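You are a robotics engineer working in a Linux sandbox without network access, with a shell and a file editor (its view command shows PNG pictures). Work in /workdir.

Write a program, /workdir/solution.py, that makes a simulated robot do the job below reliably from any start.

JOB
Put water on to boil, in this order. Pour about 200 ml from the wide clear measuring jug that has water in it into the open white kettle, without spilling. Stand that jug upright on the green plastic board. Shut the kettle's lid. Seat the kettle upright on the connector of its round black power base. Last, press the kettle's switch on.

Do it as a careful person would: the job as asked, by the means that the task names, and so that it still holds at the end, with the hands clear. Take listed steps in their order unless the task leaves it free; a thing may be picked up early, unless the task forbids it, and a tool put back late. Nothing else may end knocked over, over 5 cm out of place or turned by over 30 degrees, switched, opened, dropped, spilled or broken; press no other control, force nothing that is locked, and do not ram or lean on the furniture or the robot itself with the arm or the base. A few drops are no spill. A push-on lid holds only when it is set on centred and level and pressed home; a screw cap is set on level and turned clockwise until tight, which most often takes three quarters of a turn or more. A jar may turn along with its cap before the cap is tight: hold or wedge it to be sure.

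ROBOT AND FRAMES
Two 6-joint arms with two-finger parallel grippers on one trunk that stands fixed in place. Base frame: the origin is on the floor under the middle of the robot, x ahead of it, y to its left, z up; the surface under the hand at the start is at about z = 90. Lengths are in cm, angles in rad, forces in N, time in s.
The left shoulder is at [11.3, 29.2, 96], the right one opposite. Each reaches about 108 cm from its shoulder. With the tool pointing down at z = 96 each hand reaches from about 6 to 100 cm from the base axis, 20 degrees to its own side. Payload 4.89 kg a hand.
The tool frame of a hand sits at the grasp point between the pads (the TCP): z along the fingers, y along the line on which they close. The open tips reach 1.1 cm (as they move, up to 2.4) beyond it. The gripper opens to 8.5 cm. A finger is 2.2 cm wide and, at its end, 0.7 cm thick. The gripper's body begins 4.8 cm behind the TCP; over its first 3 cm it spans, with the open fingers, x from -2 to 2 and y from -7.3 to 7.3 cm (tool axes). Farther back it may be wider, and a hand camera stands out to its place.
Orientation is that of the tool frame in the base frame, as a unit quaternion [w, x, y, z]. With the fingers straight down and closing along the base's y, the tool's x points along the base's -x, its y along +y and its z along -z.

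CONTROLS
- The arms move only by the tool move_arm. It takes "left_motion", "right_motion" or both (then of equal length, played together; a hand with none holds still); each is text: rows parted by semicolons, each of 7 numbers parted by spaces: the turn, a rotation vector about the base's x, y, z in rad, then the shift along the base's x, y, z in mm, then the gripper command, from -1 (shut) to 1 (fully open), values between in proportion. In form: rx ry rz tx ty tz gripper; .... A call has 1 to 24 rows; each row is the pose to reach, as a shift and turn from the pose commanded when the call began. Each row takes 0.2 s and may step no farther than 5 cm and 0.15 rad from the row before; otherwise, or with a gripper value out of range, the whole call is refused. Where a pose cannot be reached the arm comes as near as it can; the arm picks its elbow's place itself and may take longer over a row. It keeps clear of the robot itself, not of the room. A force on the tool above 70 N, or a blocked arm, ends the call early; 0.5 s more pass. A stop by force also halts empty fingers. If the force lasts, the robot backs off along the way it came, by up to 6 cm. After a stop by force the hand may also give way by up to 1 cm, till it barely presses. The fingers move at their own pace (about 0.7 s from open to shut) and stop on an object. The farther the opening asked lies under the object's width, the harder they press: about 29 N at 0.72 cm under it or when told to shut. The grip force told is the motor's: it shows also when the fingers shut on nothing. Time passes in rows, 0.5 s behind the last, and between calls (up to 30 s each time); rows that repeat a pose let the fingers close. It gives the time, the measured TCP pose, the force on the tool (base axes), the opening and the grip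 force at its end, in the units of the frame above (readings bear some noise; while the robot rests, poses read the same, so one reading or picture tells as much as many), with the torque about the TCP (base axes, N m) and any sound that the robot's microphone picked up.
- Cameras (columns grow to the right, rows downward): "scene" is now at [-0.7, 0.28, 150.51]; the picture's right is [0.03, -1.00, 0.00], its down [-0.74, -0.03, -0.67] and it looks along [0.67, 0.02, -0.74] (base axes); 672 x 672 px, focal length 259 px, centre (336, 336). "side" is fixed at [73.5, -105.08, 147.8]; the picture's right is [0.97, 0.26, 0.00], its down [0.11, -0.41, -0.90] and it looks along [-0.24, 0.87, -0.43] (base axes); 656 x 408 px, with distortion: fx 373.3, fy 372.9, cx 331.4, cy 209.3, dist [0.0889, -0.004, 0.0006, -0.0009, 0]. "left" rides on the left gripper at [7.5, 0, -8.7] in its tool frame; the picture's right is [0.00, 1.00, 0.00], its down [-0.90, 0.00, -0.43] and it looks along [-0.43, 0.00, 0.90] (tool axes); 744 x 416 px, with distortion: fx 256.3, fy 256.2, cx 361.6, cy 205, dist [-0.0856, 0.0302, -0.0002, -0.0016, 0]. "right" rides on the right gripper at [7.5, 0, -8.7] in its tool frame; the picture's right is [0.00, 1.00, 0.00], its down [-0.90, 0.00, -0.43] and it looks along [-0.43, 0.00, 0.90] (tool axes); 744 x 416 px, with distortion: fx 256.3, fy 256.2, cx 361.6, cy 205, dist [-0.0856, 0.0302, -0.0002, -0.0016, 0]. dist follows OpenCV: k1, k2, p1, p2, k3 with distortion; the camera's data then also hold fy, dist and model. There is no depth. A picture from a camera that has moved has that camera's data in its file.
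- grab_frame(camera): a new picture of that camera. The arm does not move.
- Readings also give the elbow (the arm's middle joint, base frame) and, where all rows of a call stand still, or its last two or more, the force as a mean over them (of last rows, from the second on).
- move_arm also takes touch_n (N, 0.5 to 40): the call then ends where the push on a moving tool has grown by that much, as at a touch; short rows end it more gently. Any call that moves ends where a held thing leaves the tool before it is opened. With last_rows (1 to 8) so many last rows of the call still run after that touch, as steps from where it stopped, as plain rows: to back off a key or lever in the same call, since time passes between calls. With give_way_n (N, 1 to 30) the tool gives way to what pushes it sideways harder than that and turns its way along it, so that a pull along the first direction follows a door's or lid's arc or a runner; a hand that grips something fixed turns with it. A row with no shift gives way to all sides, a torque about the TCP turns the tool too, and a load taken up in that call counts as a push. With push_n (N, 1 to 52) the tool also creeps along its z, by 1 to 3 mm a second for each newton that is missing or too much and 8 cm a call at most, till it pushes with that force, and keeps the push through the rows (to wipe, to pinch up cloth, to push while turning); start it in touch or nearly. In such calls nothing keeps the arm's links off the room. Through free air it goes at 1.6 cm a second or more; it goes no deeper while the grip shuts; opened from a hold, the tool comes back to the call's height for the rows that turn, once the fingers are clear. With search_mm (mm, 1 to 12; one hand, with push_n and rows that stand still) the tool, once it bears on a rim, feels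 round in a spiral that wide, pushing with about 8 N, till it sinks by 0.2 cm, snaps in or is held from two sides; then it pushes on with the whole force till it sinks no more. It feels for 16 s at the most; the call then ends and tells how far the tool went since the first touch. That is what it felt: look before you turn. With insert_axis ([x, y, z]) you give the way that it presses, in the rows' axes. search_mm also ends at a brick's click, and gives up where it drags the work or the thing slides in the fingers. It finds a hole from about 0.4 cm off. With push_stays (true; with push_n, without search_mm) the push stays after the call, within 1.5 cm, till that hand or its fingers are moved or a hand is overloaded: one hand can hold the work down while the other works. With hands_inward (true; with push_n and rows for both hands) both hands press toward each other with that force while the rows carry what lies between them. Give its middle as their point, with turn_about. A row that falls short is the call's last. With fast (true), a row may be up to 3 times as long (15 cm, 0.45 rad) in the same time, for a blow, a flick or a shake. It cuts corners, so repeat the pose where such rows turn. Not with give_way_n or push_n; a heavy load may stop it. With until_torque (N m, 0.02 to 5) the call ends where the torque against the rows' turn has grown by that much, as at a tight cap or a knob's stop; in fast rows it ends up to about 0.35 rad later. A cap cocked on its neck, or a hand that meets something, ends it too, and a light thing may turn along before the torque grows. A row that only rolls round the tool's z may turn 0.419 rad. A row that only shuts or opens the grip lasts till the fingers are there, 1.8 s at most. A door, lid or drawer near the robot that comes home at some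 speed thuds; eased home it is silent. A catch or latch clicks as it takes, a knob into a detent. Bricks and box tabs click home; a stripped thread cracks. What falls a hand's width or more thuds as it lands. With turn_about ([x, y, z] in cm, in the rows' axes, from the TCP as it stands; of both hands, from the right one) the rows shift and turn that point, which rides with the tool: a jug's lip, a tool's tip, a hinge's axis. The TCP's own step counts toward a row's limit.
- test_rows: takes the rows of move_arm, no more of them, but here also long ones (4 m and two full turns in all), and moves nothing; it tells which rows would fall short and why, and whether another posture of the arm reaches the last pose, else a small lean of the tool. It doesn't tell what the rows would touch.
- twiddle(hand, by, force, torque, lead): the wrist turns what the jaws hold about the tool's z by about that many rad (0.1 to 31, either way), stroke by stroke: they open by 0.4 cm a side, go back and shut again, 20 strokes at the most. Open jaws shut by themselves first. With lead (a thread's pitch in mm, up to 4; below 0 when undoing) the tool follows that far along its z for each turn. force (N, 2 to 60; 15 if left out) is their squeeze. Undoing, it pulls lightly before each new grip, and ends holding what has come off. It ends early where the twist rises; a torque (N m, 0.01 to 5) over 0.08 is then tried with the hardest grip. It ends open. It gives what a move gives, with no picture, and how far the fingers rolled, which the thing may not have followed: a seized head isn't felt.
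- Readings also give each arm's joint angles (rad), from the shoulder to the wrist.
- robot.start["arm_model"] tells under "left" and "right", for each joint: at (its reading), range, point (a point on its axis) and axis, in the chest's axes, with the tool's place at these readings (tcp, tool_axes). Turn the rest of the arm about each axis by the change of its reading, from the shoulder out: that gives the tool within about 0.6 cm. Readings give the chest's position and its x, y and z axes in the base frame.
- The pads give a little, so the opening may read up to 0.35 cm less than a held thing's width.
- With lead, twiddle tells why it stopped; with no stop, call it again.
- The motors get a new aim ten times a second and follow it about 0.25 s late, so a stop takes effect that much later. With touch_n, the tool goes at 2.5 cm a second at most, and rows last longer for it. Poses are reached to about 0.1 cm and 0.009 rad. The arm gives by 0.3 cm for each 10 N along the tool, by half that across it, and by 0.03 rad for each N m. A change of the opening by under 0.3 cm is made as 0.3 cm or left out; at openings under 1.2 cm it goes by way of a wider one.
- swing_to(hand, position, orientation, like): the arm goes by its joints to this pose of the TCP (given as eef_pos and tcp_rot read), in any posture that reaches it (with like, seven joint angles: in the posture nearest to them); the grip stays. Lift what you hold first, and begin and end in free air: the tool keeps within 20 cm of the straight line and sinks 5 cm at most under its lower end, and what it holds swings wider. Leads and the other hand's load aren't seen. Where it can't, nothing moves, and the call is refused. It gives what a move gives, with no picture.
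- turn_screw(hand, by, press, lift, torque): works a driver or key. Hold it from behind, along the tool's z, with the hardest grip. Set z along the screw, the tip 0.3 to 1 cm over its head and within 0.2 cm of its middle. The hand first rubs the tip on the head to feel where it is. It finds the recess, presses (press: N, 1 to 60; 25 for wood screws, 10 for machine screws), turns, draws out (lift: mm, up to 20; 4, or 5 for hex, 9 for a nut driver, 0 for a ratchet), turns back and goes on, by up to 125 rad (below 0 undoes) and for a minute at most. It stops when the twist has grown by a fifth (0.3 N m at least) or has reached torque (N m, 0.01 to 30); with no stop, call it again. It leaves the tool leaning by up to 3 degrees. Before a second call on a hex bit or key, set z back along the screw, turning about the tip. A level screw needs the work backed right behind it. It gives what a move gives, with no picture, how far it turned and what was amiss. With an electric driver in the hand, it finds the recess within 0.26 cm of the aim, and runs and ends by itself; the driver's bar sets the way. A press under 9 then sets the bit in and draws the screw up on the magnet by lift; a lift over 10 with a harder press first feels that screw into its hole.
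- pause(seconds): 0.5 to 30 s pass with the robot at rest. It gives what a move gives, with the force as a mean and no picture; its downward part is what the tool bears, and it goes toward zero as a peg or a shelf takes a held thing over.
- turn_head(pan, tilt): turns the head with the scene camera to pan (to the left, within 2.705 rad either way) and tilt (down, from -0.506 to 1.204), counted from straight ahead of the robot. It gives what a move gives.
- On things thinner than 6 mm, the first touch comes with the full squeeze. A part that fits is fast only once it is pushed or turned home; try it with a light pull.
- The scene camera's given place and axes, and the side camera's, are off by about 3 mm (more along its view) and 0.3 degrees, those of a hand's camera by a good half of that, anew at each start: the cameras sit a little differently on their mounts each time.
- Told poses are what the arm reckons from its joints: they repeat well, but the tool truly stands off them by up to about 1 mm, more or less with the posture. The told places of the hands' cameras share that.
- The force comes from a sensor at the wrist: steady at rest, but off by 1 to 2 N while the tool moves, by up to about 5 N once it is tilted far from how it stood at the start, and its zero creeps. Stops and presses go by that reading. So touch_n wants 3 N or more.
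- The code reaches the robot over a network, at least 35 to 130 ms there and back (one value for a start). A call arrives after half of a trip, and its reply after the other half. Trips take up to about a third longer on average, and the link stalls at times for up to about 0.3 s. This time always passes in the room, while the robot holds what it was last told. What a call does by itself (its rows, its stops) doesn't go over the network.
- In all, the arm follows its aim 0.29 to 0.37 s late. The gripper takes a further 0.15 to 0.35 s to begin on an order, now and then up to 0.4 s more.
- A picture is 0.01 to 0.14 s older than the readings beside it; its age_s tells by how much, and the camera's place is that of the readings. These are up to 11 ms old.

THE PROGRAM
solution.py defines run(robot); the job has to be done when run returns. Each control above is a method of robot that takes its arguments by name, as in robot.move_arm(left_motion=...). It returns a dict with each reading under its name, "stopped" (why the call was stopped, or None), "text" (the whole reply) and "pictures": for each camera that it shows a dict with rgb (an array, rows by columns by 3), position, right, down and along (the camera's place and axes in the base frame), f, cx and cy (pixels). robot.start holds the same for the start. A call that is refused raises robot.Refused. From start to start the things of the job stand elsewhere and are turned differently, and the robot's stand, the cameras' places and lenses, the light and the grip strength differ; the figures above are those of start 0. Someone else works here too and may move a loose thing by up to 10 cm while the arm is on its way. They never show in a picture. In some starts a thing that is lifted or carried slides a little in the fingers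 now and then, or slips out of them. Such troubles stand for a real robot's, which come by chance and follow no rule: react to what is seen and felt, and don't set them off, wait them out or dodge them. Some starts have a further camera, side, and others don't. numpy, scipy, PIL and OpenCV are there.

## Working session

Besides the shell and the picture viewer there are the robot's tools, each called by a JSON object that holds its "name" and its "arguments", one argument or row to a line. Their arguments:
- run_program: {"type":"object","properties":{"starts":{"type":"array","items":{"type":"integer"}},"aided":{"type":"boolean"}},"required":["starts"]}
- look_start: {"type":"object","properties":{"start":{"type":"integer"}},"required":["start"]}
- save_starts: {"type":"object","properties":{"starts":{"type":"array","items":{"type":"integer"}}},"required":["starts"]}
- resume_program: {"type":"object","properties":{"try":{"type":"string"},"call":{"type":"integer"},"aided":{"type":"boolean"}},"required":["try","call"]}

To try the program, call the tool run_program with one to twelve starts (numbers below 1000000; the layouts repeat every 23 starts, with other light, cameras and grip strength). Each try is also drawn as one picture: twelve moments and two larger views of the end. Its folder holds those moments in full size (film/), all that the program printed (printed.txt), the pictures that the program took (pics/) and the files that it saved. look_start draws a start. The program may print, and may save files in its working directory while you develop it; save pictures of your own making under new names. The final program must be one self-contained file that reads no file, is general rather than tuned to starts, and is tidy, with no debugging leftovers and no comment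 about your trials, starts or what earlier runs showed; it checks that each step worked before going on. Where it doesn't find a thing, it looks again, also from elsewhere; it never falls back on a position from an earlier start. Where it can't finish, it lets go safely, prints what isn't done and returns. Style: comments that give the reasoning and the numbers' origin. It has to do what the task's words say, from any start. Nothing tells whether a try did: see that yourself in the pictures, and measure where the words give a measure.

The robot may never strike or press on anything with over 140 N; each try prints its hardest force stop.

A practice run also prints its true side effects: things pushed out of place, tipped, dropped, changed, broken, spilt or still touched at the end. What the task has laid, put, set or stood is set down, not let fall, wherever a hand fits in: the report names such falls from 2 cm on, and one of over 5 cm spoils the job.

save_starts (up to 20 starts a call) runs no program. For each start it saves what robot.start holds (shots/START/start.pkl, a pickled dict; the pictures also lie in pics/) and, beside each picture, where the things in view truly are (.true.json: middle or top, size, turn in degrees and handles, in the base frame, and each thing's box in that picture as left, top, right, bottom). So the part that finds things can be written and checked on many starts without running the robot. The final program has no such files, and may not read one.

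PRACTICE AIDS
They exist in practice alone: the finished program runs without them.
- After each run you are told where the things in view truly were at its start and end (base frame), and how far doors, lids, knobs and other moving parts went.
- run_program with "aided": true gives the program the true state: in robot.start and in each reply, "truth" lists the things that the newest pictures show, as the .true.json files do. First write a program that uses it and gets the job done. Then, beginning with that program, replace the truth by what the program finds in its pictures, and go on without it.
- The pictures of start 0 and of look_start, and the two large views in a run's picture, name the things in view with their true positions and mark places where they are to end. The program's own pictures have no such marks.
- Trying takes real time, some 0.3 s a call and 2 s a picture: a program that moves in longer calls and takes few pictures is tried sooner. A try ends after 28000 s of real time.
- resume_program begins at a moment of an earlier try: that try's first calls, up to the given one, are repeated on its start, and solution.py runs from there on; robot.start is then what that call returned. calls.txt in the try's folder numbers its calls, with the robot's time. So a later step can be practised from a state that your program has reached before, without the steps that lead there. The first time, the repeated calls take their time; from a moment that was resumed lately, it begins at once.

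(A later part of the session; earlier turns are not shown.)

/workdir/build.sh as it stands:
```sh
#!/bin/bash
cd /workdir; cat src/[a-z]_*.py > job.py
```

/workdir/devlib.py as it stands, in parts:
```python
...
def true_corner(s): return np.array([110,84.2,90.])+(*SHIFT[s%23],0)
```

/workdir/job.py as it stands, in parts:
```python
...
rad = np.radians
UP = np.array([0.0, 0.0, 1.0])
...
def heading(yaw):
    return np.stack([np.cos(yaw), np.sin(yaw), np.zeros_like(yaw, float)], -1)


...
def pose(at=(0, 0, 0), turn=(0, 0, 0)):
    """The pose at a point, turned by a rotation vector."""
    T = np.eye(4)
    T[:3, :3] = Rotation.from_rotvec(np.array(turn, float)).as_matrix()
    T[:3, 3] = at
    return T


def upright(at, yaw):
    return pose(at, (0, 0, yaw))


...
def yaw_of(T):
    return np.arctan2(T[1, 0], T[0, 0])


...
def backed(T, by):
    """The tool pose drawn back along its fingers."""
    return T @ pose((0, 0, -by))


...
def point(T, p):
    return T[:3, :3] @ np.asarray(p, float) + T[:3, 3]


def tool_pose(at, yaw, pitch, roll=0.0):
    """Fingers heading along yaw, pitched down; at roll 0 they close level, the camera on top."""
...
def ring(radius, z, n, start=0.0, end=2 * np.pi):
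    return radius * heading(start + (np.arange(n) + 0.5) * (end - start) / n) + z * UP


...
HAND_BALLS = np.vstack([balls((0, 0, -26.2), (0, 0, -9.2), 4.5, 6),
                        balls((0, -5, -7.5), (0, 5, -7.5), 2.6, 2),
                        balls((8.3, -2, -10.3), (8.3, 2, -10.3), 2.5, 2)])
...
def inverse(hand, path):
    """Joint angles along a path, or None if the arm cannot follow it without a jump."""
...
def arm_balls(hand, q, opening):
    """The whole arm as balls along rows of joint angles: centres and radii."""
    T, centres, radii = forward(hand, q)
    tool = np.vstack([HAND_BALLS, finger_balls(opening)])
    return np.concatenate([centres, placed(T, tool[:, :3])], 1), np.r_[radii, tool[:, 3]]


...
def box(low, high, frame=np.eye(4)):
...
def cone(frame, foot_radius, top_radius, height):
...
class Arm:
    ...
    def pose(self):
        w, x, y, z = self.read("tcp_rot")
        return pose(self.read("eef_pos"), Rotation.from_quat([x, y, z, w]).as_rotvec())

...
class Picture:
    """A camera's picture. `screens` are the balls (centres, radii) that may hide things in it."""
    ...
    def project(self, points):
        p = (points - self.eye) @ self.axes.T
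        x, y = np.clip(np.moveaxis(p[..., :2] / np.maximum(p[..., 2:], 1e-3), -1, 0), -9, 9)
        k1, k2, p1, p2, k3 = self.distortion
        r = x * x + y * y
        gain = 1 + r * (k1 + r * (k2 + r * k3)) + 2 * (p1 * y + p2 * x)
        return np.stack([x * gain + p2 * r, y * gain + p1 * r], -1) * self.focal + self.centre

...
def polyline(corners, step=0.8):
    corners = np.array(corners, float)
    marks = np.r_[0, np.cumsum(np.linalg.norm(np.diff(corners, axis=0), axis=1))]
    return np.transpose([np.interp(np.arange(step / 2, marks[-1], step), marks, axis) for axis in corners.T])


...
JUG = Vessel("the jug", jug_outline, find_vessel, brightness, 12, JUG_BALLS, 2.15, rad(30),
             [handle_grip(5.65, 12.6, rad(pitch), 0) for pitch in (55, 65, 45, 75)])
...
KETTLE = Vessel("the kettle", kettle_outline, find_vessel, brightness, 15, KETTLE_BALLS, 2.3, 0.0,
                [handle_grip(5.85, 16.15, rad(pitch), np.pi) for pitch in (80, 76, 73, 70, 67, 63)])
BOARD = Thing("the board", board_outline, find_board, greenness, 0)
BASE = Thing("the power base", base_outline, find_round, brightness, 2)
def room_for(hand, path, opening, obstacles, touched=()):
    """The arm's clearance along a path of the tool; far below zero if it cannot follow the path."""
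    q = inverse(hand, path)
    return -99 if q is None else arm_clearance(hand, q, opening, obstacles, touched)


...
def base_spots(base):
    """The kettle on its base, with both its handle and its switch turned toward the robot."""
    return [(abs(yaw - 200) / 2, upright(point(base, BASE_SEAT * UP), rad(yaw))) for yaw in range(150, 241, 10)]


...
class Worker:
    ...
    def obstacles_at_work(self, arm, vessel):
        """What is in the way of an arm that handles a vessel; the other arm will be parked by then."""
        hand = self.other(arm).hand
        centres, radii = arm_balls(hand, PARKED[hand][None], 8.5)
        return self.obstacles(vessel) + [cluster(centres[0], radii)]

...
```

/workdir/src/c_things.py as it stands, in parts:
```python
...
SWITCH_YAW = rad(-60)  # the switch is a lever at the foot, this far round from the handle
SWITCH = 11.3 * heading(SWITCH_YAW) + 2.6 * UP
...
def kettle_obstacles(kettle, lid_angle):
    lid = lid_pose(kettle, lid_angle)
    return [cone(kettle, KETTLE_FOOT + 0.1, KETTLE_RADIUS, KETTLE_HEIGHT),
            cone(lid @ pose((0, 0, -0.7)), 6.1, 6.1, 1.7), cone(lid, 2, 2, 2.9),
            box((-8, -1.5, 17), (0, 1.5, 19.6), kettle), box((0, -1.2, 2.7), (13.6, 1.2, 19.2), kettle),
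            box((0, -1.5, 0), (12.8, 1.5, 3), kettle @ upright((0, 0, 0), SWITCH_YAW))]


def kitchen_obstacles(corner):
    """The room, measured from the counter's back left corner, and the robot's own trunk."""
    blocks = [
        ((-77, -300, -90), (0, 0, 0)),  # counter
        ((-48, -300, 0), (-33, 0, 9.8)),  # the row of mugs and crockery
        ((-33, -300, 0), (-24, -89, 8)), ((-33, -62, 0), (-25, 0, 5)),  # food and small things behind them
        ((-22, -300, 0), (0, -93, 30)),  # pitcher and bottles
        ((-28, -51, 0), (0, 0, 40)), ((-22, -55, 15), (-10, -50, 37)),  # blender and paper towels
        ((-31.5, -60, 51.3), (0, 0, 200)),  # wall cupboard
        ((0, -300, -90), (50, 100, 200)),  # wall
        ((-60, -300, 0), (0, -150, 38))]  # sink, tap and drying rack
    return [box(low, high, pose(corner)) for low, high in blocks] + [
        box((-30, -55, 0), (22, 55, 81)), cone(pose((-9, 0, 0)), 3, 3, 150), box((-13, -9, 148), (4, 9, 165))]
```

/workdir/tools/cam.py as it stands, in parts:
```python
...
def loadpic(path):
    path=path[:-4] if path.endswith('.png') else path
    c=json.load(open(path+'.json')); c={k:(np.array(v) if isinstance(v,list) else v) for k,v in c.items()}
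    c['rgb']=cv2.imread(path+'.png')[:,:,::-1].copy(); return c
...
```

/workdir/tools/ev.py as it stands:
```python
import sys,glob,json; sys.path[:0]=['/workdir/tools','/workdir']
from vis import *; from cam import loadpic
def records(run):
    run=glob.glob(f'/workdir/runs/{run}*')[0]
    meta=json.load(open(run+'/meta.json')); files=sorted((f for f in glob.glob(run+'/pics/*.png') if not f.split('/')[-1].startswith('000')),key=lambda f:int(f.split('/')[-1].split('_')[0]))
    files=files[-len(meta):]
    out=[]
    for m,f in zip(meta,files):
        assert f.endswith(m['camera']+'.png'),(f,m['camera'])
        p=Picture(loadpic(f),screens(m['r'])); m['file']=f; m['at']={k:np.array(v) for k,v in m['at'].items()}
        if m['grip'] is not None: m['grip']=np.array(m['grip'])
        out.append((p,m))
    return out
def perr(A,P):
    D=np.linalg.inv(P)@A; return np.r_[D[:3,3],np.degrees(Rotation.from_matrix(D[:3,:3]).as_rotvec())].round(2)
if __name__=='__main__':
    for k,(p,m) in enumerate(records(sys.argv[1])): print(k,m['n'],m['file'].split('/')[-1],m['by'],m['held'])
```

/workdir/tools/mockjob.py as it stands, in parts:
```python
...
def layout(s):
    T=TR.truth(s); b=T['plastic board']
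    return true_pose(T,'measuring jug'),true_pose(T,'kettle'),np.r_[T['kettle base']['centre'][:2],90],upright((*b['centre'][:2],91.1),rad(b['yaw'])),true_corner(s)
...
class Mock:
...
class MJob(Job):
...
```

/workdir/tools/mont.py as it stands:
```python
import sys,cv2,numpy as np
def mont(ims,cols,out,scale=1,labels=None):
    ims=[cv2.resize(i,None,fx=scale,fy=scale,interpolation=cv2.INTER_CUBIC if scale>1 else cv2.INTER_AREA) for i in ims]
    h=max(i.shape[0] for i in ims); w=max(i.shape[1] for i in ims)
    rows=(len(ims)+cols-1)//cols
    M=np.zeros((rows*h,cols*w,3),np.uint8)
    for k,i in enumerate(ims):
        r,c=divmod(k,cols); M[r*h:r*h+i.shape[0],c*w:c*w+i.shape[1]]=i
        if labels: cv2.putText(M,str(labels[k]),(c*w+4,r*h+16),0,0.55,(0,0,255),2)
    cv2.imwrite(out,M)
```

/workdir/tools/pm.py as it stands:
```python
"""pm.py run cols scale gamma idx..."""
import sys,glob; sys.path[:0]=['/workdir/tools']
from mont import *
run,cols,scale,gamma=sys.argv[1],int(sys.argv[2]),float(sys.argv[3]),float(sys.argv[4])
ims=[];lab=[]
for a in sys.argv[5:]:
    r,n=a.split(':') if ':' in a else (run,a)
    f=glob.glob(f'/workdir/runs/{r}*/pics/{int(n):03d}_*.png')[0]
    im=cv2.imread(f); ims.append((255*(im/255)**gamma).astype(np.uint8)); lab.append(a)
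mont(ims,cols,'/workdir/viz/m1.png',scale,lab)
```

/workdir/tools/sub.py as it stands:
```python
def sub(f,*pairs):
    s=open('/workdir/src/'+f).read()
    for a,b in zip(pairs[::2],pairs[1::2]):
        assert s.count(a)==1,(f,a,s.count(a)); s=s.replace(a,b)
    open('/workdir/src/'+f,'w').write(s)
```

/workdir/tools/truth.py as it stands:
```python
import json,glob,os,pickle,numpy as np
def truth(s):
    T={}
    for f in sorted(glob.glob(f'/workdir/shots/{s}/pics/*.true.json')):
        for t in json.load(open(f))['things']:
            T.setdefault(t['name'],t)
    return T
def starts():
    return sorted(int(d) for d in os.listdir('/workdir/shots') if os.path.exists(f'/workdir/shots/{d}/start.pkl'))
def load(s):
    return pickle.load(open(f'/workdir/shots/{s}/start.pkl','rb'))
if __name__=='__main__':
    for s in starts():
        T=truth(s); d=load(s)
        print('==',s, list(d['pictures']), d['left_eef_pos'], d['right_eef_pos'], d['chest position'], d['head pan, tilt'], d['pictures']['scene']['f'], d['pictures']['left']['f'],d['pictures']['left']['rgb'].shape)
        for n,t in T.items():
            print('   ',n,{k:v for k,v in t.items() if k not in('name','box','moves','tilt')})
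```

```bash
cd /workdir; export OMP_NUM_THREADS=1; cat > /tmp/t4.py <<'EOF'
import sys; sys.path[:0]=['/workdir/tools','/workdir']
from mockjob import *
import glob,json,collections
R=collections.defaultdict(list)
for f in sorted(glob.glob('runs/01[06]*/meta.json')):
    s=int(f.split('start')[1].split('/')[0]); m=json.load(open(f))[-1]; c=true_corner(s)
    for n,t in m['T'].items(): R[n].append((s,(np.array(t['centre'])-c).round(1).tolist(),t.get('size'),t.get('yaw')))
for n in R:
    if not n.startswith(('kettle','meas','plastic','top','second','dial')):
        print(n,R[n][0][2],[(r[0],r[1],r[3]) for r in R[n]])
EOF
python /tmp/t4.py
```

```text
mug of coffee [11.6, 7.8, 9.5] [(0, [-41.0, -62.7, 4.7], -120.0), (1, [-41.0, -62.7, 4.7], -120.0), (2, [-41.0, -62.7, 4.7], -120.0), (3, [-41.0, -62.7, 4.7], -120.0), (0, [-41.0, -62.7, 4.7], -120.0), (13, [-41.5, -62.7, 4.7], -120.0), (6, [-41.0, -62.7, 4.7], -120.0)]
greasy spoon [18.9, 3.9, 1.8] [(0, [-40.0, -73.2, 0.9], 3.0), (1, [-40.0, -73.2, 0.9], 3.0), (2, [-40.0, -73.2, 0.9], 3.0), (3, [-40.0, -73.2, 0.9], 3.0), (0, [-40.0, -73.2, 0.9], 3.0), (13, [-40.5, -73.2, 0.9], 3.0), (6, [-40.0, -73.2, 0.9], 3.0)]
used fork [19.5, 2.5, 2.2] [(0, [-40.0, -78.2, 1.1], -6.0), (1, [-40.0, -78.2, 1.1], -6.0), (2, [-40.0, -78.2, 1.1], -6.0), (3, [-40.0, -78.2, 1.1], -6.0), (0, [-40.0, -78.2, 1.1], -6.0), (13, [-40.5, -78.2, 1.1], -6.0), (6, [-40.0, -78.2, 1.1], -6.0)]
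porridge bowl [15.0, 14.8, 6.8] [(0, [-39.5, -90.7, 3.4], -90.0), (1, [-39.5, -90.7, 3.4], -90.0), (2, [-39.5, -90.7, 3.4], -90.0), (3, [-39.5, -90.7, 3.4], -90.0), (0, [-39.5, -90.7, 3.4], -90.0), (13, [-40.0, -90.7, 3.4], -90.0), (6, [-39.5, -90.7, 3.4], -90.0)]
used side plate [20.0, 19.7, 2.0] [(0, [-37.0, -111.2, 1.0], -90.0), (1, [-37.0, -111.2, 1.0], -90.0), (2, [-37.0, -111.2, 1.0], -90.0), (3, [-37.0, -111.2, 1.0], -90.0), (0, [-37.0, -111.2, 1.0], -90.0), (13, [-37.5, -111.2, 1.0], -90.0), (6, [-37.0, -111.2, 1.0], -90.0)]
dish cloth None [(0, [-40.5, -41.4, 0.4], None), (1, [-40.5, -41.5, 0.4], None), (2, [-40.5, -41.4, 0.4], None), (3, [-40.5, -41.5, 0.4], None), (0, [-40.5, -41.4, 0.4], None), (13, [-41.0, -41.5, 0.4], None), (6, [-40.5, -41.5, 0.4], None)]
kitchen scale tare button None [(0, [-45.3, -22.1, 1.9], None), (2, [-45.3, -22.1, 1.9], None), (3, [-45.3, -22.2, 1.9], None), (0, [-45.3, -22.1, 1.9], None), (13, [-45.8, -22.2, 1.9], None), (6, [-45.3, -22.2, 1.9], None)]
blender speed dial None [(0, [-26.3, -42.2, 8.5], None), (1, [-26.3, -42.2, 8.5], None), (2, [-26.3, -42.2, 8.5], None), (3, [-26.3, -42.2, 8.5], None), (0, [-26.3, -42.2, 8.5], None), (13, [-26.8, -42.2, 8.5], None), (6, [-26.3, -42.2, 8.5], None)]
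tomato None [(0, [-25.6, -94.4, 2.6], None), (1, [-25.6, -94.4, 2.6], None), (2, [-25.6, -94.4, 2.6], None), (3, [-25.6, -94.4, 2.6], None), (0, [-25.6, -94.4, 2.6], None), (13, [-26.1, -94.4, 2.6], None), (6, [-25.6, -94.4, 2.6], None)]
kitchen timer [6.2, 6.2, 3.4] [(0, [-29.0, -58.2, 1.7], -90.0), (1, [-29.0, -58.2, 1.7], -90.0), (2, [-29.0, -58.2, 1.7], -90.0), (3, [-29.0, -58.2, 1.7], -90.0), (0, [-29.0, -58.2, 1.7], -90.0), (13, [-29.5, -58.2, 1.7], -90.0), (6, [-29.0, -58.2, 1.7], -90.0)]
water jug [17.5, 11.9, 21.0] [(0, [-12.0, -103.2, 10.5], -70.0), (1, [-12.0, -103.2, 10.5], -70.0), (2, [-12.0, -103.2, 10.5], -70.0), (13, [-12.5, -103.2, 10.5], -70.0), (6, [-12.0, -103.2, 10.5], -70.0)]
kitchen scale [17.0, 22.0, 1.8] [(0, [-37.0, -16.2, 0.9], -87.0), (2, [-37.0, -16.2, 0.9], -87.0), (3, [-37.0, -16.2, 0.9], -87.0), (0, [-37.0, -16.2, 0.9], -87.0), (13, [-37.5, -16.2, 0.9], -87.0)]
blender jug [19.0, 13.6, 20.5] [(0, [-17.0, -44.7, 25.3], -90.0), (1, [-17.0, -44.7, 25.3], -90.0), (2, [-17.0, -44.7, 25.3], -90.0), (3, [-17.0, -44.7, 25.3], -90.0), (0, [-17.0, -44.7, 25.3], -90.0), (13, [-17.5, -44.7, 25.3], -90.0), (6, [-17.0, -44.7, 25.3], -90.0)]
blender lid [14.8, 14.4, 3.9] [(0, [-17.0, -42.2, 36.2], -90.0), (1, [-17.0, -42.2, 36.2], -90.0), (2, [-17.0, -42.2, 36.2], -90.0), (0, [-17.0, -42.2, 36.2], -90.0), (13, [-17.5, -42.2, 36.2], -90.0), (6, [-17.0, -42.2, 36.2], -90.0)]
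blender [17.0, 17.0, 15.0] [(0, [-17.0, -42.2, 7.5], -90.0), (1, [-17.0, -42.2, 7.5], -90.0), (2, [-17.0, -42.2, 7.5], -90.0), (0, [-17.0, -42.2, 7.5], -90.0), (13, [-17.5, -42.2, 7.5], -90.0), (6, [-17.0, -42.2, 7.5], -90.0)]
blender drive None [(1, [-17.0, -42.2, 14.6], None), (0, [-17.0, -42.2, 14.6], None), (13, [-17.5, -42.2, 14.6], None), (6, [-17.0, -42.2, 14.6], None)]
used mug [11.6, 7.8, 9.5] [(2, [-29.0, -127.7, 4.7], -140.0), (0, [-29.0, -127.7, 4.7], -140.0), (13, [-29.5, -127.7, 4.7], -140.0), (6, [-29.0, -127.7, 4.7], -140.0)]
furred glass [8.0, 7.8, 9.2] [(2, [-21.0, -117.2, 4.6], -90.0), (13, [-21.5, -117.2, 4.6], -90.0), (6, [-21.0, -117.2, 4.6], -90.0)]
spray bottle trigger None [(2, [-7.0, -116.6, 22.5], None), (13, [-7.5, -116.6, 22.5], None)]
milk jug [11.5, 7.5, 10.0] [(13, [-20.0, -26.7, 5.0], 180.0)]
spray bottle [11.1, 5.8, 27.0] [(13, [-8.0, -120.2, 13.5], -98.0)]
dish brush [25.0, 5.0, 3.9] [(6, [-38.0, -149.2, 2.0], 0.0)]
```

```bash
cd /workdir; export OMP_NUM_THREADS=1; cat > /tmp/e1.py <<'EOF'
import sys; sys.path.insert(0,'/workdir/tools')
from sub import sub
sub('c_things.py','''        ((-28, -51, 0), (0, 0, 40)), ((-22, -55, 15), (-10, -50, 37)),  # blender and paper towels
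''','''        ((-28, -42, 0), (0, 0, 40)),  # paper towels and the like in the corner
        ((-28.5, -46, 4), (-17, -42, 12)), ((-19, -54.6, 15), (-15, -42, 37)),  # the blender's dial and handle
''','''    return [box(low, high, pose(corner)) for low, high in blocks] + [
''','''    return [box(low, high, pose(corner)) for low, high in blocks] + [
        cone(pose(corner + (-17, -42.2, 0)), 8.8, 7.6, 39),  # blender
''')
EOF
python /tmp/e1.py; ./build.sh; cat > /tmp/t5.py <<'EOF'
import sys; sys.path[:0]=['/workdir/tools','/workdir']
from mockjob import *
for s in (28,0,14,20,18):
    l=layout(s); m=Mock(s); j=m.job=MJob(m); j.log=[]; j.corner=l[4]
    j.at={JUG:upright(l[3][:3,3],0),KETTLE:l[1],BASE:pose(l[2]),BOARD:l[3]}; j.lid_angle=0
    ob=j.obstacles_at_work(j.left,KETTLE); print(s)
    for _,at in base_spots(j.at[BASE])[2:8]:
        touched=kettle_obstacles(at,0); tip,yaw=point(at,SWITCH),yaw_of(at)+SWITCH_YAW; o=[]
        for pitch,turn,roll in itertools.product((80,70,60,50,40,30),(-30,0,20,40,60,80),(180,0,90,-90,135,-135)):
            path=np.array([backed(tool_pose(t,yaw+np.pi+rad(turn),rad(pitch),rad(roll)),2.4) for t in (tip+4*UP+1*heading(yaw),tip+1.2*UP,tip-1*UP)])
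            r=room_for('left',path,0,ob[1:],touched); o.append((round(float(r),1),pitch,turn,roll))
        o.sort(reverse=True); print('  ',round(np.degrees(yaw_of(at)))%360,sum(x[0]>.7 for x in o),o[:5],[x for x in o if x[1]>=50][:2])
EOF
python /tmp/t5.py
```

```text
28
   170 0 [(-2.1, 50, 80, 135), (-2.2, 40, 80, 135), (-2.2, 40, 80, 0), (-2.3, 40, 80, -90), (-2.3, 40, 60, 90)] [(-2.1, 50, 80, 135), (-2.9, 50, 80, 180)]
   180 0 [(-0.1, 50, 60, 135), (-0.9, 60, 60, 135), (-0.9, 50, 80, 180), (-1.1, 60, 80, 180), (-1.1, 50, 80, -135)] [(-0.1, 50, 60, 135), (-0.9, 60, 60, 135)]
   190 0 [(0.1, 60, 60, 135), (-0.5, 50, 80, -90), (-0.6, 60, 80, 180), (-0.6, 50, 60, 135), (-0.7, 50, 60, -90)] [(0.1, 60, 60, 135), (-0.5, 50, 80, -90)]
   200 0 [(0.6, 50, 60, 0), (0.4, 70, 80, -135), (0.2, 70, 60, 180), (0.1, 70, 40, 135), (0.1, 60, 60, 135)] [(0.6, 50, 60, 0), (0.4, 70, 80, -135)]
   210 0 [(0.7, 80, 80, -135), (0.7, 80, 40, 180), (0.7, 70, 0, 90), (0.7, 60, 80, -90), (0.6, 70, 20, 90)] [(0.7, 80, 80, -135), (0.7, 80, 40, 180)]
   220 10 [(1.7, 80, 20, 180), (1.4, 70, 80, -90), (1.2, 80, 60, -135), (1.2, 80, 40, 180), (1.0, 70, 60, -90)] [(1.7, 80, 20, 180), (1.4, 70, 80, -90)]
0
   170 0 [(-0.9, 50, 80, 180), (-1.1, 50, 60, 135), (-2.1, 50, 80, 135), (-2.2, 60, 80, 180), (-2.2, 40, 80, 135)] [(-0.9, 50, 80, 180), (-1.1, 50, 60, 135)]
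   180 0 [(0.0, 50, 60, 135), (-0.4, 60, 80, 180), (-0.5, 60, 60, 135), (-0.6, 50, 80, -90), (-0.7, 50, 80, -135)] [(0.0, 50, 60, 135), (-0.4, 60, 80, 180)]
   190 0 [(0.4, 70, 60, 180), (0.1, 60, 60, 135), (0.1, 50, 80, -90), (0.0, 60, 80, -90), (-0.0, 50, 60, -90)] [(0.4, 70, 60, 180), (0.1, 60, 60, 135)]
   200 4 [(1.0, 60, 80, -90), (0.9, 50, 60, 0), (0.8, 70, 60, -90), (0.8, 70, 20, 90), (0.7, 60, 0, 90)] [(1.0, 60, 80, -90), (0.9, 50, 60, 0)]
   210 8 [(1.4, 70, 80, -90), (1.2, 80, 40, 180), (1.2, 60, 0, 0), (1.1, 70, 60, -90), (1.0, 70, 40, -90)] [(1.4, 70, 80, -90), (1.2, 80, 40, 180)]
   220 16 [(1.7, 80, 40, -135), (1.7, 80, 20, 180), (1.5, 80, 20, -135), (1.4, 70, 80, -90), (1.4, 70, 60, -90)] [(1.7, 80, 40, -135), (1.7, 80, 20, 180)]
14
   170 0 [(-0.5, 50, 60, 135), (-0.9, 50, 80, 180), (-1.5, 60, 80, 180), (-1.7, 50, 80, -90), (-1.8, 50, 80, -135)] [(-0.5, 50, 60, 135), (-0.9, 50, 80, 180)]
   180 0 [(0.1, 60, 60, 135), (-0.1, 50, 80, -90), (-0.4, 60, 80, 180), (-0.4, 60, 60, 180), (-0.6, 50, 60, 135)] [(0.1, 60, 60, 135), (-0.1, 50, 80, -90)]
   190 0 [(0.5, 70, 60, 180), (0.5, 60, 80, -90), (0.3, 60, 60, -90), (0.2, 50, 60, 0), (0.1, 70, 40, 135)] [(0.5, 70, 60, 180), (0.5, 60, 80, -90)]
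   200 3 [(1.2, 70, 60, -90), (0.8, 70, 80, -90), (0.8, 70, 20, 90), (0.7, 60, 80, -90), (0.7, 60, 0, 90)] [(1.2, 70, 60, -90), (0.8, 70, 80, -90)]
   210 11 [(1.4, 70, 80, -90), (1.2, 80, 40, 180), (1.0, 80, 60, -135), (1.0, 70, 60, -90), (0.9, 80, 20, 180)] [(1.4, 70, 80, -90), (1.2, 80, 40, 180)]
   220 14 [(1.4, 70, 80, -90), (1.3, 80, 60, -135), (1.3, 80, 40, -135), (1.3, 80, -30, 135), (1.2, 80, 20, 180)] [(1.4, 70, 80, -90), (1.3, 80, 60, -135)]
20
   170 0 [(-2.1, 50, 80, 135), (-2.1, 40, 60, 90), (-2.3, 50, 80, 180), (-2.3, 50, 60, 135), (-2.3, 40, 80, 135)] [(-2.1, 50, 80, 135), (-2.3, 50, 80, 180)]
   180 0 [(-0.7, 60, 60, 135), (-0.9, 60, 80, 180), (-1.2, 50, 80, -90), (-1.3, 50, 60, 135), (-1.4, 50, 40, 90)] [(-0.7, 60, 60, 135), (-0.9, 60, 80, 180)]
   190 0 [(0.1, 70, 40, 135), (-0.4, 50, 60, -90), (-0.4, 50, 40, 90), (-0.5, 50, 80, -90), (-0.6, 50, 20, 90)] [(0.1, 70, 40, 135), (-0.4, 50, 60, -90)]
   200 0 [(0.5, 50, 60, 0), (0.4, 70, 80, -135), (0.3, 70, 60, -135), (0.3, 70, 20, 135), (0.3, 60, 80, -90)] [(0.5, 50, 60, 0), (0.4, 70, 80, -135)]
   210 2 [(1.2, 80, 40, 180), (0.8, 80, 60, -135), (0.7, 80, 80, -135), (0.7, 80, 0, 135), (0.5, 80, 20, 180)] [(1.2, 80, 40, 180), (0.8, 80, 60, -135)]
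   220 0 [(0.6, 80, 80, -135), (0.6, 80, 60, -135), (0.6, 80, 20, 180), (0.6, 80, -30, 135), (0.4, 80, 40, 180)] [(0.6, 80, 80, -135), (0.6, 80, 60, -135)]
18
   170 7 [(2.5, 70, 60, -135), (1.6, 60, 40, -135), (1.4, 70, 80, -90), (1.3, 80, 60, -135), (1.3, 60, 20, 90)] [(2.5, 70, 60, -135), (1.6, 60, 40, -135)]
   180 21 [(2.3, 70, 40, -135), (1.7, 80, 40, -135), (1.6, 60, 20, -135), (1.5, 50, 40, 0), (1.4, 70, 80, -90)] [(2.3, 70, 40, -135), (1.7, 80, 40, -135)]
   190 19 [(2.1, 80, 0, 180), (2.0, 80, 20, 180), (2.0, 80, 20, -135), (1.9, 60, 0, 0), (1.7, 80, 40, -135)] [(2.1, 80, 0, 180), (2.0, 80, 20, 180)]
   200 20 [(2.1, 70, -30, 180), (2.0, 80, 20, 180), (2.0, 80, 0, 180), (1.9, 80, 20, -135), (1.9, 80, -30, 180)] [(2.1, 70, -30, 180), (2.0, 80, 20, 180)]
   210 15 [(2.0, 80, 20, 180), (2.0, 80, 0, 180), (1.9, 80, -30, 180), (1.9, 80, -30, 135), (1.7, 80, 40, -135)] [(2.0, 80, 20, 180), (2.0, 80, 0, 180)]
   220 10 [(2.0, 80, 20, 180), (2.0, 80, 0, 180), (1.9, 80, -30, 135), (1.7, 80, 40, -135), (1.7, 80, -30, 180)] [(2.0, 80, 20, 180), (2.0, 80, 0, 180)]
```

```bash
cd /workdir; export OMP_NUM_THREADS=1; cat > /tmp/t5.py <<'EOF'
import sys; sys.path[:0]=['/workdir/tools','/workdir']
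from mockjob import *
for s in (28,0,14):
    l=layout(s); m=Mock(s); j=m.job=MJob(m); j.log=[]; j.corner=l[4]
    j.at={JUG:upright(l[3][:3,3],0),KETTLE:l[1],BASE:pose(l[2]),BOARD:l[3]}; j.lid_angle=0
    ob=j.obstacles_at_work(j.left,KETTLE); print(s)
    for _,at in base_spots(j.at[BASE])[3:6]:
        touched=kettle_obstacles(at,0); tip,yaw=point(at,SWITCH),yaw_of(at)+SWITCH_YAW; o=[]
        for pitch,turn,roll in itertools.product((80,70,60,50,40,30),(-30,0,20,40,60,80),(180,0,90,-90,135,-135)):
            path=np.array([backed(tool_pose(t,yaw+np.pi+rad(turn),rad(pitch),rad(roll)),2.4) for t in (tip+4*UP+1*heading(yaw),tip+1.2*UP,tip-1*UP)])
            r=room_for('left',path,0,ob[1:],touched)
            if r>-3:
                c,rr=arm_balls('left',inverse('left',path),0); L=[]
                for n,obs,sl in (('o',ob[1:],slice(4,None)),('k',touched,slice(4,-6))):
                    for k,d in enumerate(obs):
                        D=(d(c[:,sl])-rr[sl]).min(0); L.append((round(float(D.min()),1),f'{n}{k}',int(D.argmin()+4-31)))
                o.append((round(float(r),1),pitch,turn,roll,sorted(L)[:3]))
        o.sort(reverse=True); print('  ',round(np.degrees(yaw_of(at)))%360)
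        for x in o[:4]: print('      ',x)
print(HAND_BALLS)
EOF
python /tmp/t5.py; sed -n '/def kitchen_obstacles/,/^$/p' src/c_things.py
```

```text
28
   180
       (-0.1, 50, 60, 135, [(-0.1, 'o6', 6), (0.0, 'o0', 9), (0.2, 'o10', 15)])
       (-0.9, 60, 60, 135, [(-0.9, 'o6', 5), (-0.6, 'o10', 5), (0.1, 'k4', 8)])
       (-0.9, 50, 80, 180, [(-0.9, 'k4', 6), (-0.6, 'o0', 9), (0.1, 'o2', 8)])
       (-1.1, 60, 80, 180, [(-1.1, 'o6', 5), (-0.9, 'o10', 7), (-0.4, 'k4', 6)])
   190
       (0.1, 60, 60, 135, [(0.1, 'k4', 8), (0.4, 'k0', 6), (0.5, 'o0', 9)])
       (-0.5, 50, 80, -90, [(-0.5, 'o6', 7), (-0.0, 'o2', 6), (0.3, 'o0', 8)])
       (-0.6, 60, 80, 180, [(-0.6, 'o0', 9), (-0.4, 'k4', 6), (-0.3, 'k0', 6)])
       (-0.6, 50, 60, 135, [(-0.6, 'o0', 9), (0.7, 'o2', 9), (1.3, 'o6', 12)])
   200
       (0.6, 50, 60, 0, [(0.6, 'o6', 8), (0.9, 'o2', 12), (1.0, 'k4', 7)])
       (0.4, 70, 80, -135, [(0.4, 'k4', 6), (0.5, 'o6', 7), (0.9, 'o0', 8)])
       (0.2, 70, 60, 180, [(0.2, 'o0', 9), (0.7, 'k0', 6), (0.8, 'o6', 5)])
       (0.1, 70, 40, 135, [(0.1, 'k0', 6), (0.5, 'o6', 5), (1.0, 'o0', 9)])
0
   180
       (0.0, 50, 60, 135, [(0.0, 'o0', 9), (0.7, 'o2', 9), (1.1, 'o6', 5)])
       (-0.4, 60, 80, 180, [(-0.4, 'k4', 6), (-0.3, 'k0', 6), (0.3, 'o6', 5)])
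       (-0.5, 60, 60, 135, [(-0.5, 'o6', 5), (0.1, 'k4', 8), (0.4, 'k0', 6)])
       (-0.6, 50, 80, -90, [(-0.6, 'o6', 7), (-0.0, 'o2', 6), (0.9, 'k4', 4)])
   190
       (0.4, 70, 60, 180, [(0.4, 'o6', 5), (0.7, 'k0', 6), (0.9, 'o0', 9)])
       (0.1, 60, 60, 135, [(0.1, 'k4', 8), (0.4, 'k0', 6), (0.5, 'o0', 9)])
       (0.1, 50, 80, -90, [(0.1, 'o2', 6), (0.3, 'o0', 8), (0.9, 'k4', 4)])
       (0.0, 60, 80, -90, [(0.0, 'o6', 7), (1.0, 'k4', 3), (1.7, 'o2', 6)])
   200
       (1.0, 60, 80, -90, [(1.0, 'k4', 3), (1.1, 'o2', 12), (1.3, 'o0', 8)])
       (0.9, 50, 60, 0, [(0.9, 'o2', 12), (1.0, 'k4', 7), (1.9, 'o0', 4)])
       (0.8, 70, 60, -90, [(0.8, 'o6', 7), (1.4, 'k0', 7), (1.6, 'o2', 12)])
       (0.8, 70, 20, 90, [(0.8, 'k0', 6), (0.9, 'o6', 5), (1.3, 'k4', 8)])
14
   180
       (0.1, 60, 60, 135, [(0.1, 'k4', 8), (0.2, 'o6', 5), (0.4, 'k0', 6)])
       (-0.1, 50, 80, -90, [(-0.1, 'o6', 7), (-0.0, 'o2', 6), (0.9, 'k4', 4)])
       (-0.4, 60, 80, 180, [(-0.4, 'k4', 6), (-0.3, 'k0', 6), (-0.2, 'o0', 9)])
       (-0.4, 60, 60, 180, [(-0.4, 'o0', 8), (-0.4, 'o10', 7), (0.2, 'o6', 5)])
   190
       (0.5, 70, 60, 180, [(0.5, 'o0', 9), (0.7, 'k0', 6), (1.0, 'k4', 6)])
       (0.5, 60, 80, -90, [(0.5, 'o6', 7), (1.0, 'k4', 3), (1.4, 'o2', 12)])
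       (0.3, 60, 60, -90, [(0.3, 'o6', 7), (0.7, 'o10', 9), (1.0, 'o2', 12)])
       (0.2, 50, 60, 0, [(0.2, 'o6', 8), (1.0, 'k4', 7), (1.5, 'o2', 12)])
   200
       (1.2, 70, 60, -90, [(1.2, 'o2', 12), (1.2, 'o6', 7), (1.4, 'k0', 7)])
       (0.8, 70, 80, -90, [(0.8, 'o6', 7), (1.4, 'k0', 5), (1.6, 'o2', 12)])
       (0.8, 70, 20, 90, [(0.8, 'k0', 6), (1.2, 'o2', 15), (1.3, 'k4', 8)])
       (0.7, 60, 80, -90, [(0.7, 'o2', 12), (1.0, 'k4', 3), (1.1, 'o0', 8)])
[[  0.    0.  -26.2   4.5]
 [  0.    0.  -22.8   4.5]
 [  0.    0.  -19.4   4.5]
 [  0.    0.  -16.    4.5]
 [  0.    0.  -12.6   4.5]
 [  0.    0.   -9.2   4.5]
 [  0.   -5.   -7.5   2.6]
 [  0.    5.   -7.5   2.6]
 [  8.3  -2.  -10.3   2.5]
 [  8.3   2.  -10.3   2.5]]
def kitchen_obstacles(corner):
    """The room, measured from the counter's back left corner, and the robot's own trunk."""
    blocks = [
        ((-77, -300, -90), (0, 0, 0)),  # counter
        ((-48, -300, 0), (-33, 0, 9.8)),  # the row of mugs and crockery
        ((-33, -300, 0), (-24, -89, 8)), ((-33, -62, 0), (-25, 0, 5)),  # food and small things behind them
        ((-22, -300, 0), (0, -93, 30)),  # pitcher and bottles
        ((-28, -42, 0), (0, 0, 40)),  # paper towels and the like in the corner
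        ((-28.5, -46, 4), (-17, -42, 12)), ((-19, -54.6, 15), (-15, -42, 37)),  # the blender's dial and handle
        ((-31.5, -60, 51.3), (0, 0, 200)),  # wall cupboard
        ((0, -300, -90), (50, 100, 200)),  # wall
        ((-60, -300, 0), (0, -150, 38))]  # sink, tap and drying rack
    return [box(low, high, pose(corner)) for low, high in blocks] + [
        cone(pose(corner + (-17, -42.2, 0)), 8.8, 7.6, 39),  # blender
        box((-30, -55, 0), (22, 55, 81)), cone(pose((-9, 0, 0)), 3, 3, 150), box((-13, -9, 148), (4, 9, 165))]
```

```bash
cd /workdir; export OMP_NUM_THREADS=1; ls runs/016_start13/film runs/016_start13/pics | head -20; python tools/pm.py 016_start13 2 1 0.7 134 137 016_start0:92 016_start6:98
```

```text
runs/016_start13/film:
00_0s.png
01_45s.png
02_80s.png
03_93s.png
04_115s.png
05_148s.png
06_193s.png
07_224s.png
08_275s.png
09_304s.png
10_354s.png
11_402s.png

runs/016_start13/pics:
000_left.json
000_left.png
000_right.json
000_right.png
000_scene.json
```

View /workdir/viz/m1.png

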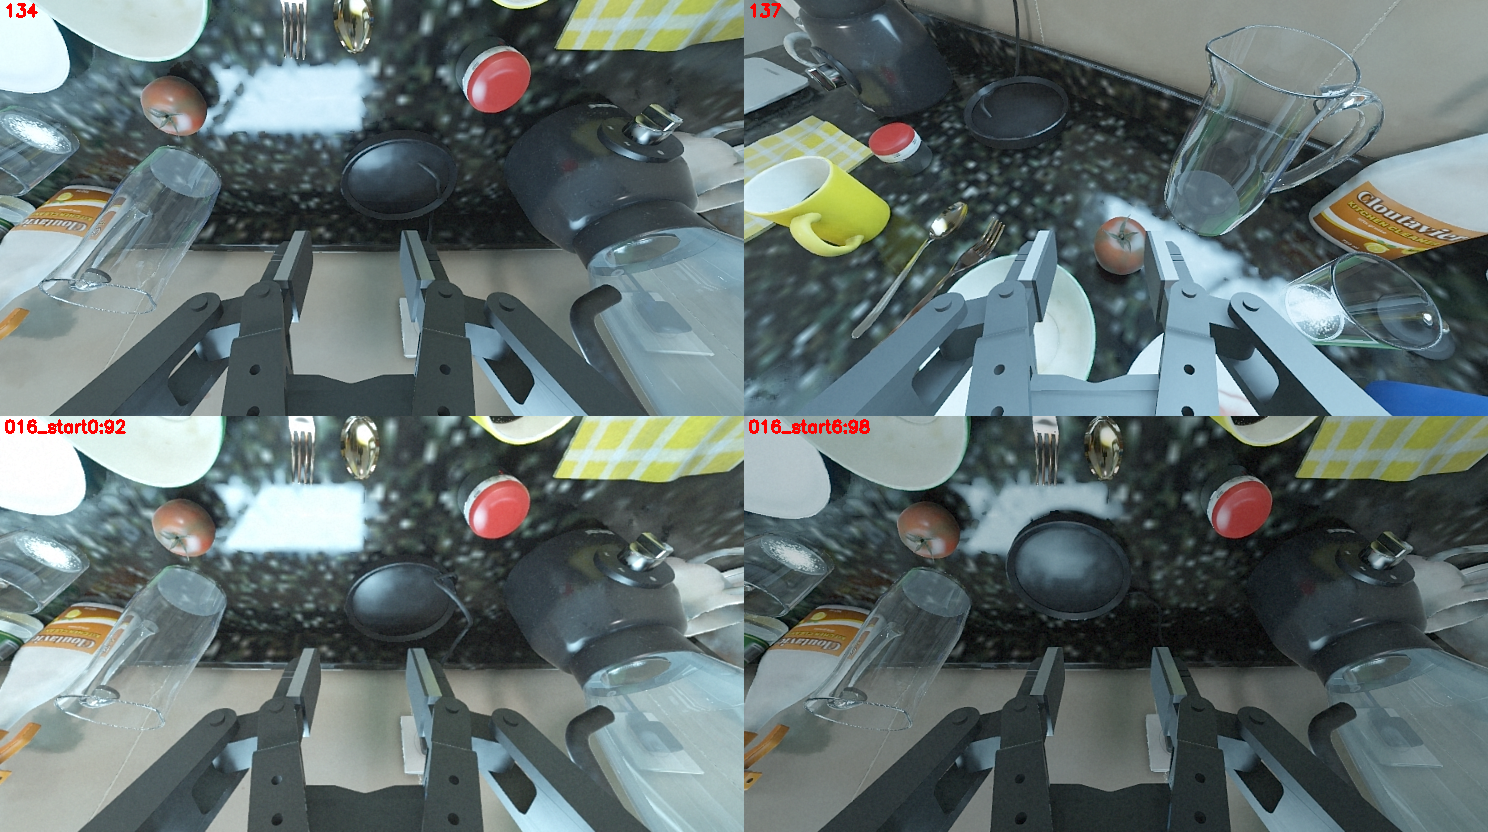

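```bash
cd /workdir; export OMP_NUM_THREADS=1; cat > /tmp/t6.py <<'EOF'
import sys; sys.path[:0]=['/workdir/tools','/workdir']
from ev import *
c=true_corner(13); ims=[]
for n in (134,137,140,146):
    f=glob.glob(f'runs/016_start13/pics/{n}_*.png')[0]; p=Picture(loadpic(f),None); im=(255*(cv2.imread(f)/255)**.7).astype(np.uint8)
    def dr(P,col):
        for u in p.project(P+c-(.5,0,0)): cv2.circle(im,tuple(np.clip(u,-99,999).round().astype(int).tolist()),1,col,-1)
    dr(polyline([(-17,-48,20),(-17,-53.2,20),(-17,-53.2,33),(-17,-48,33)]),(0,0,255))
    for z,r in ((0,8.5),(15,6.5),(35,6.9)): dr(ring(r,z,50)+(-17,-42.2,0),(0,255,0))
    for z in (0,9.5): dr(ring(4,z,40)+(-40.1,-61.1,0),(255,0,255))
    dr(ring(3.1,3.4,30)+(-29,-58.2,0),(255,255,0))
    ims.append(im)
mont(ims,2,'viz/m1.png')
EOF
python /tmp/t6.py
```

```text
(no output)
```

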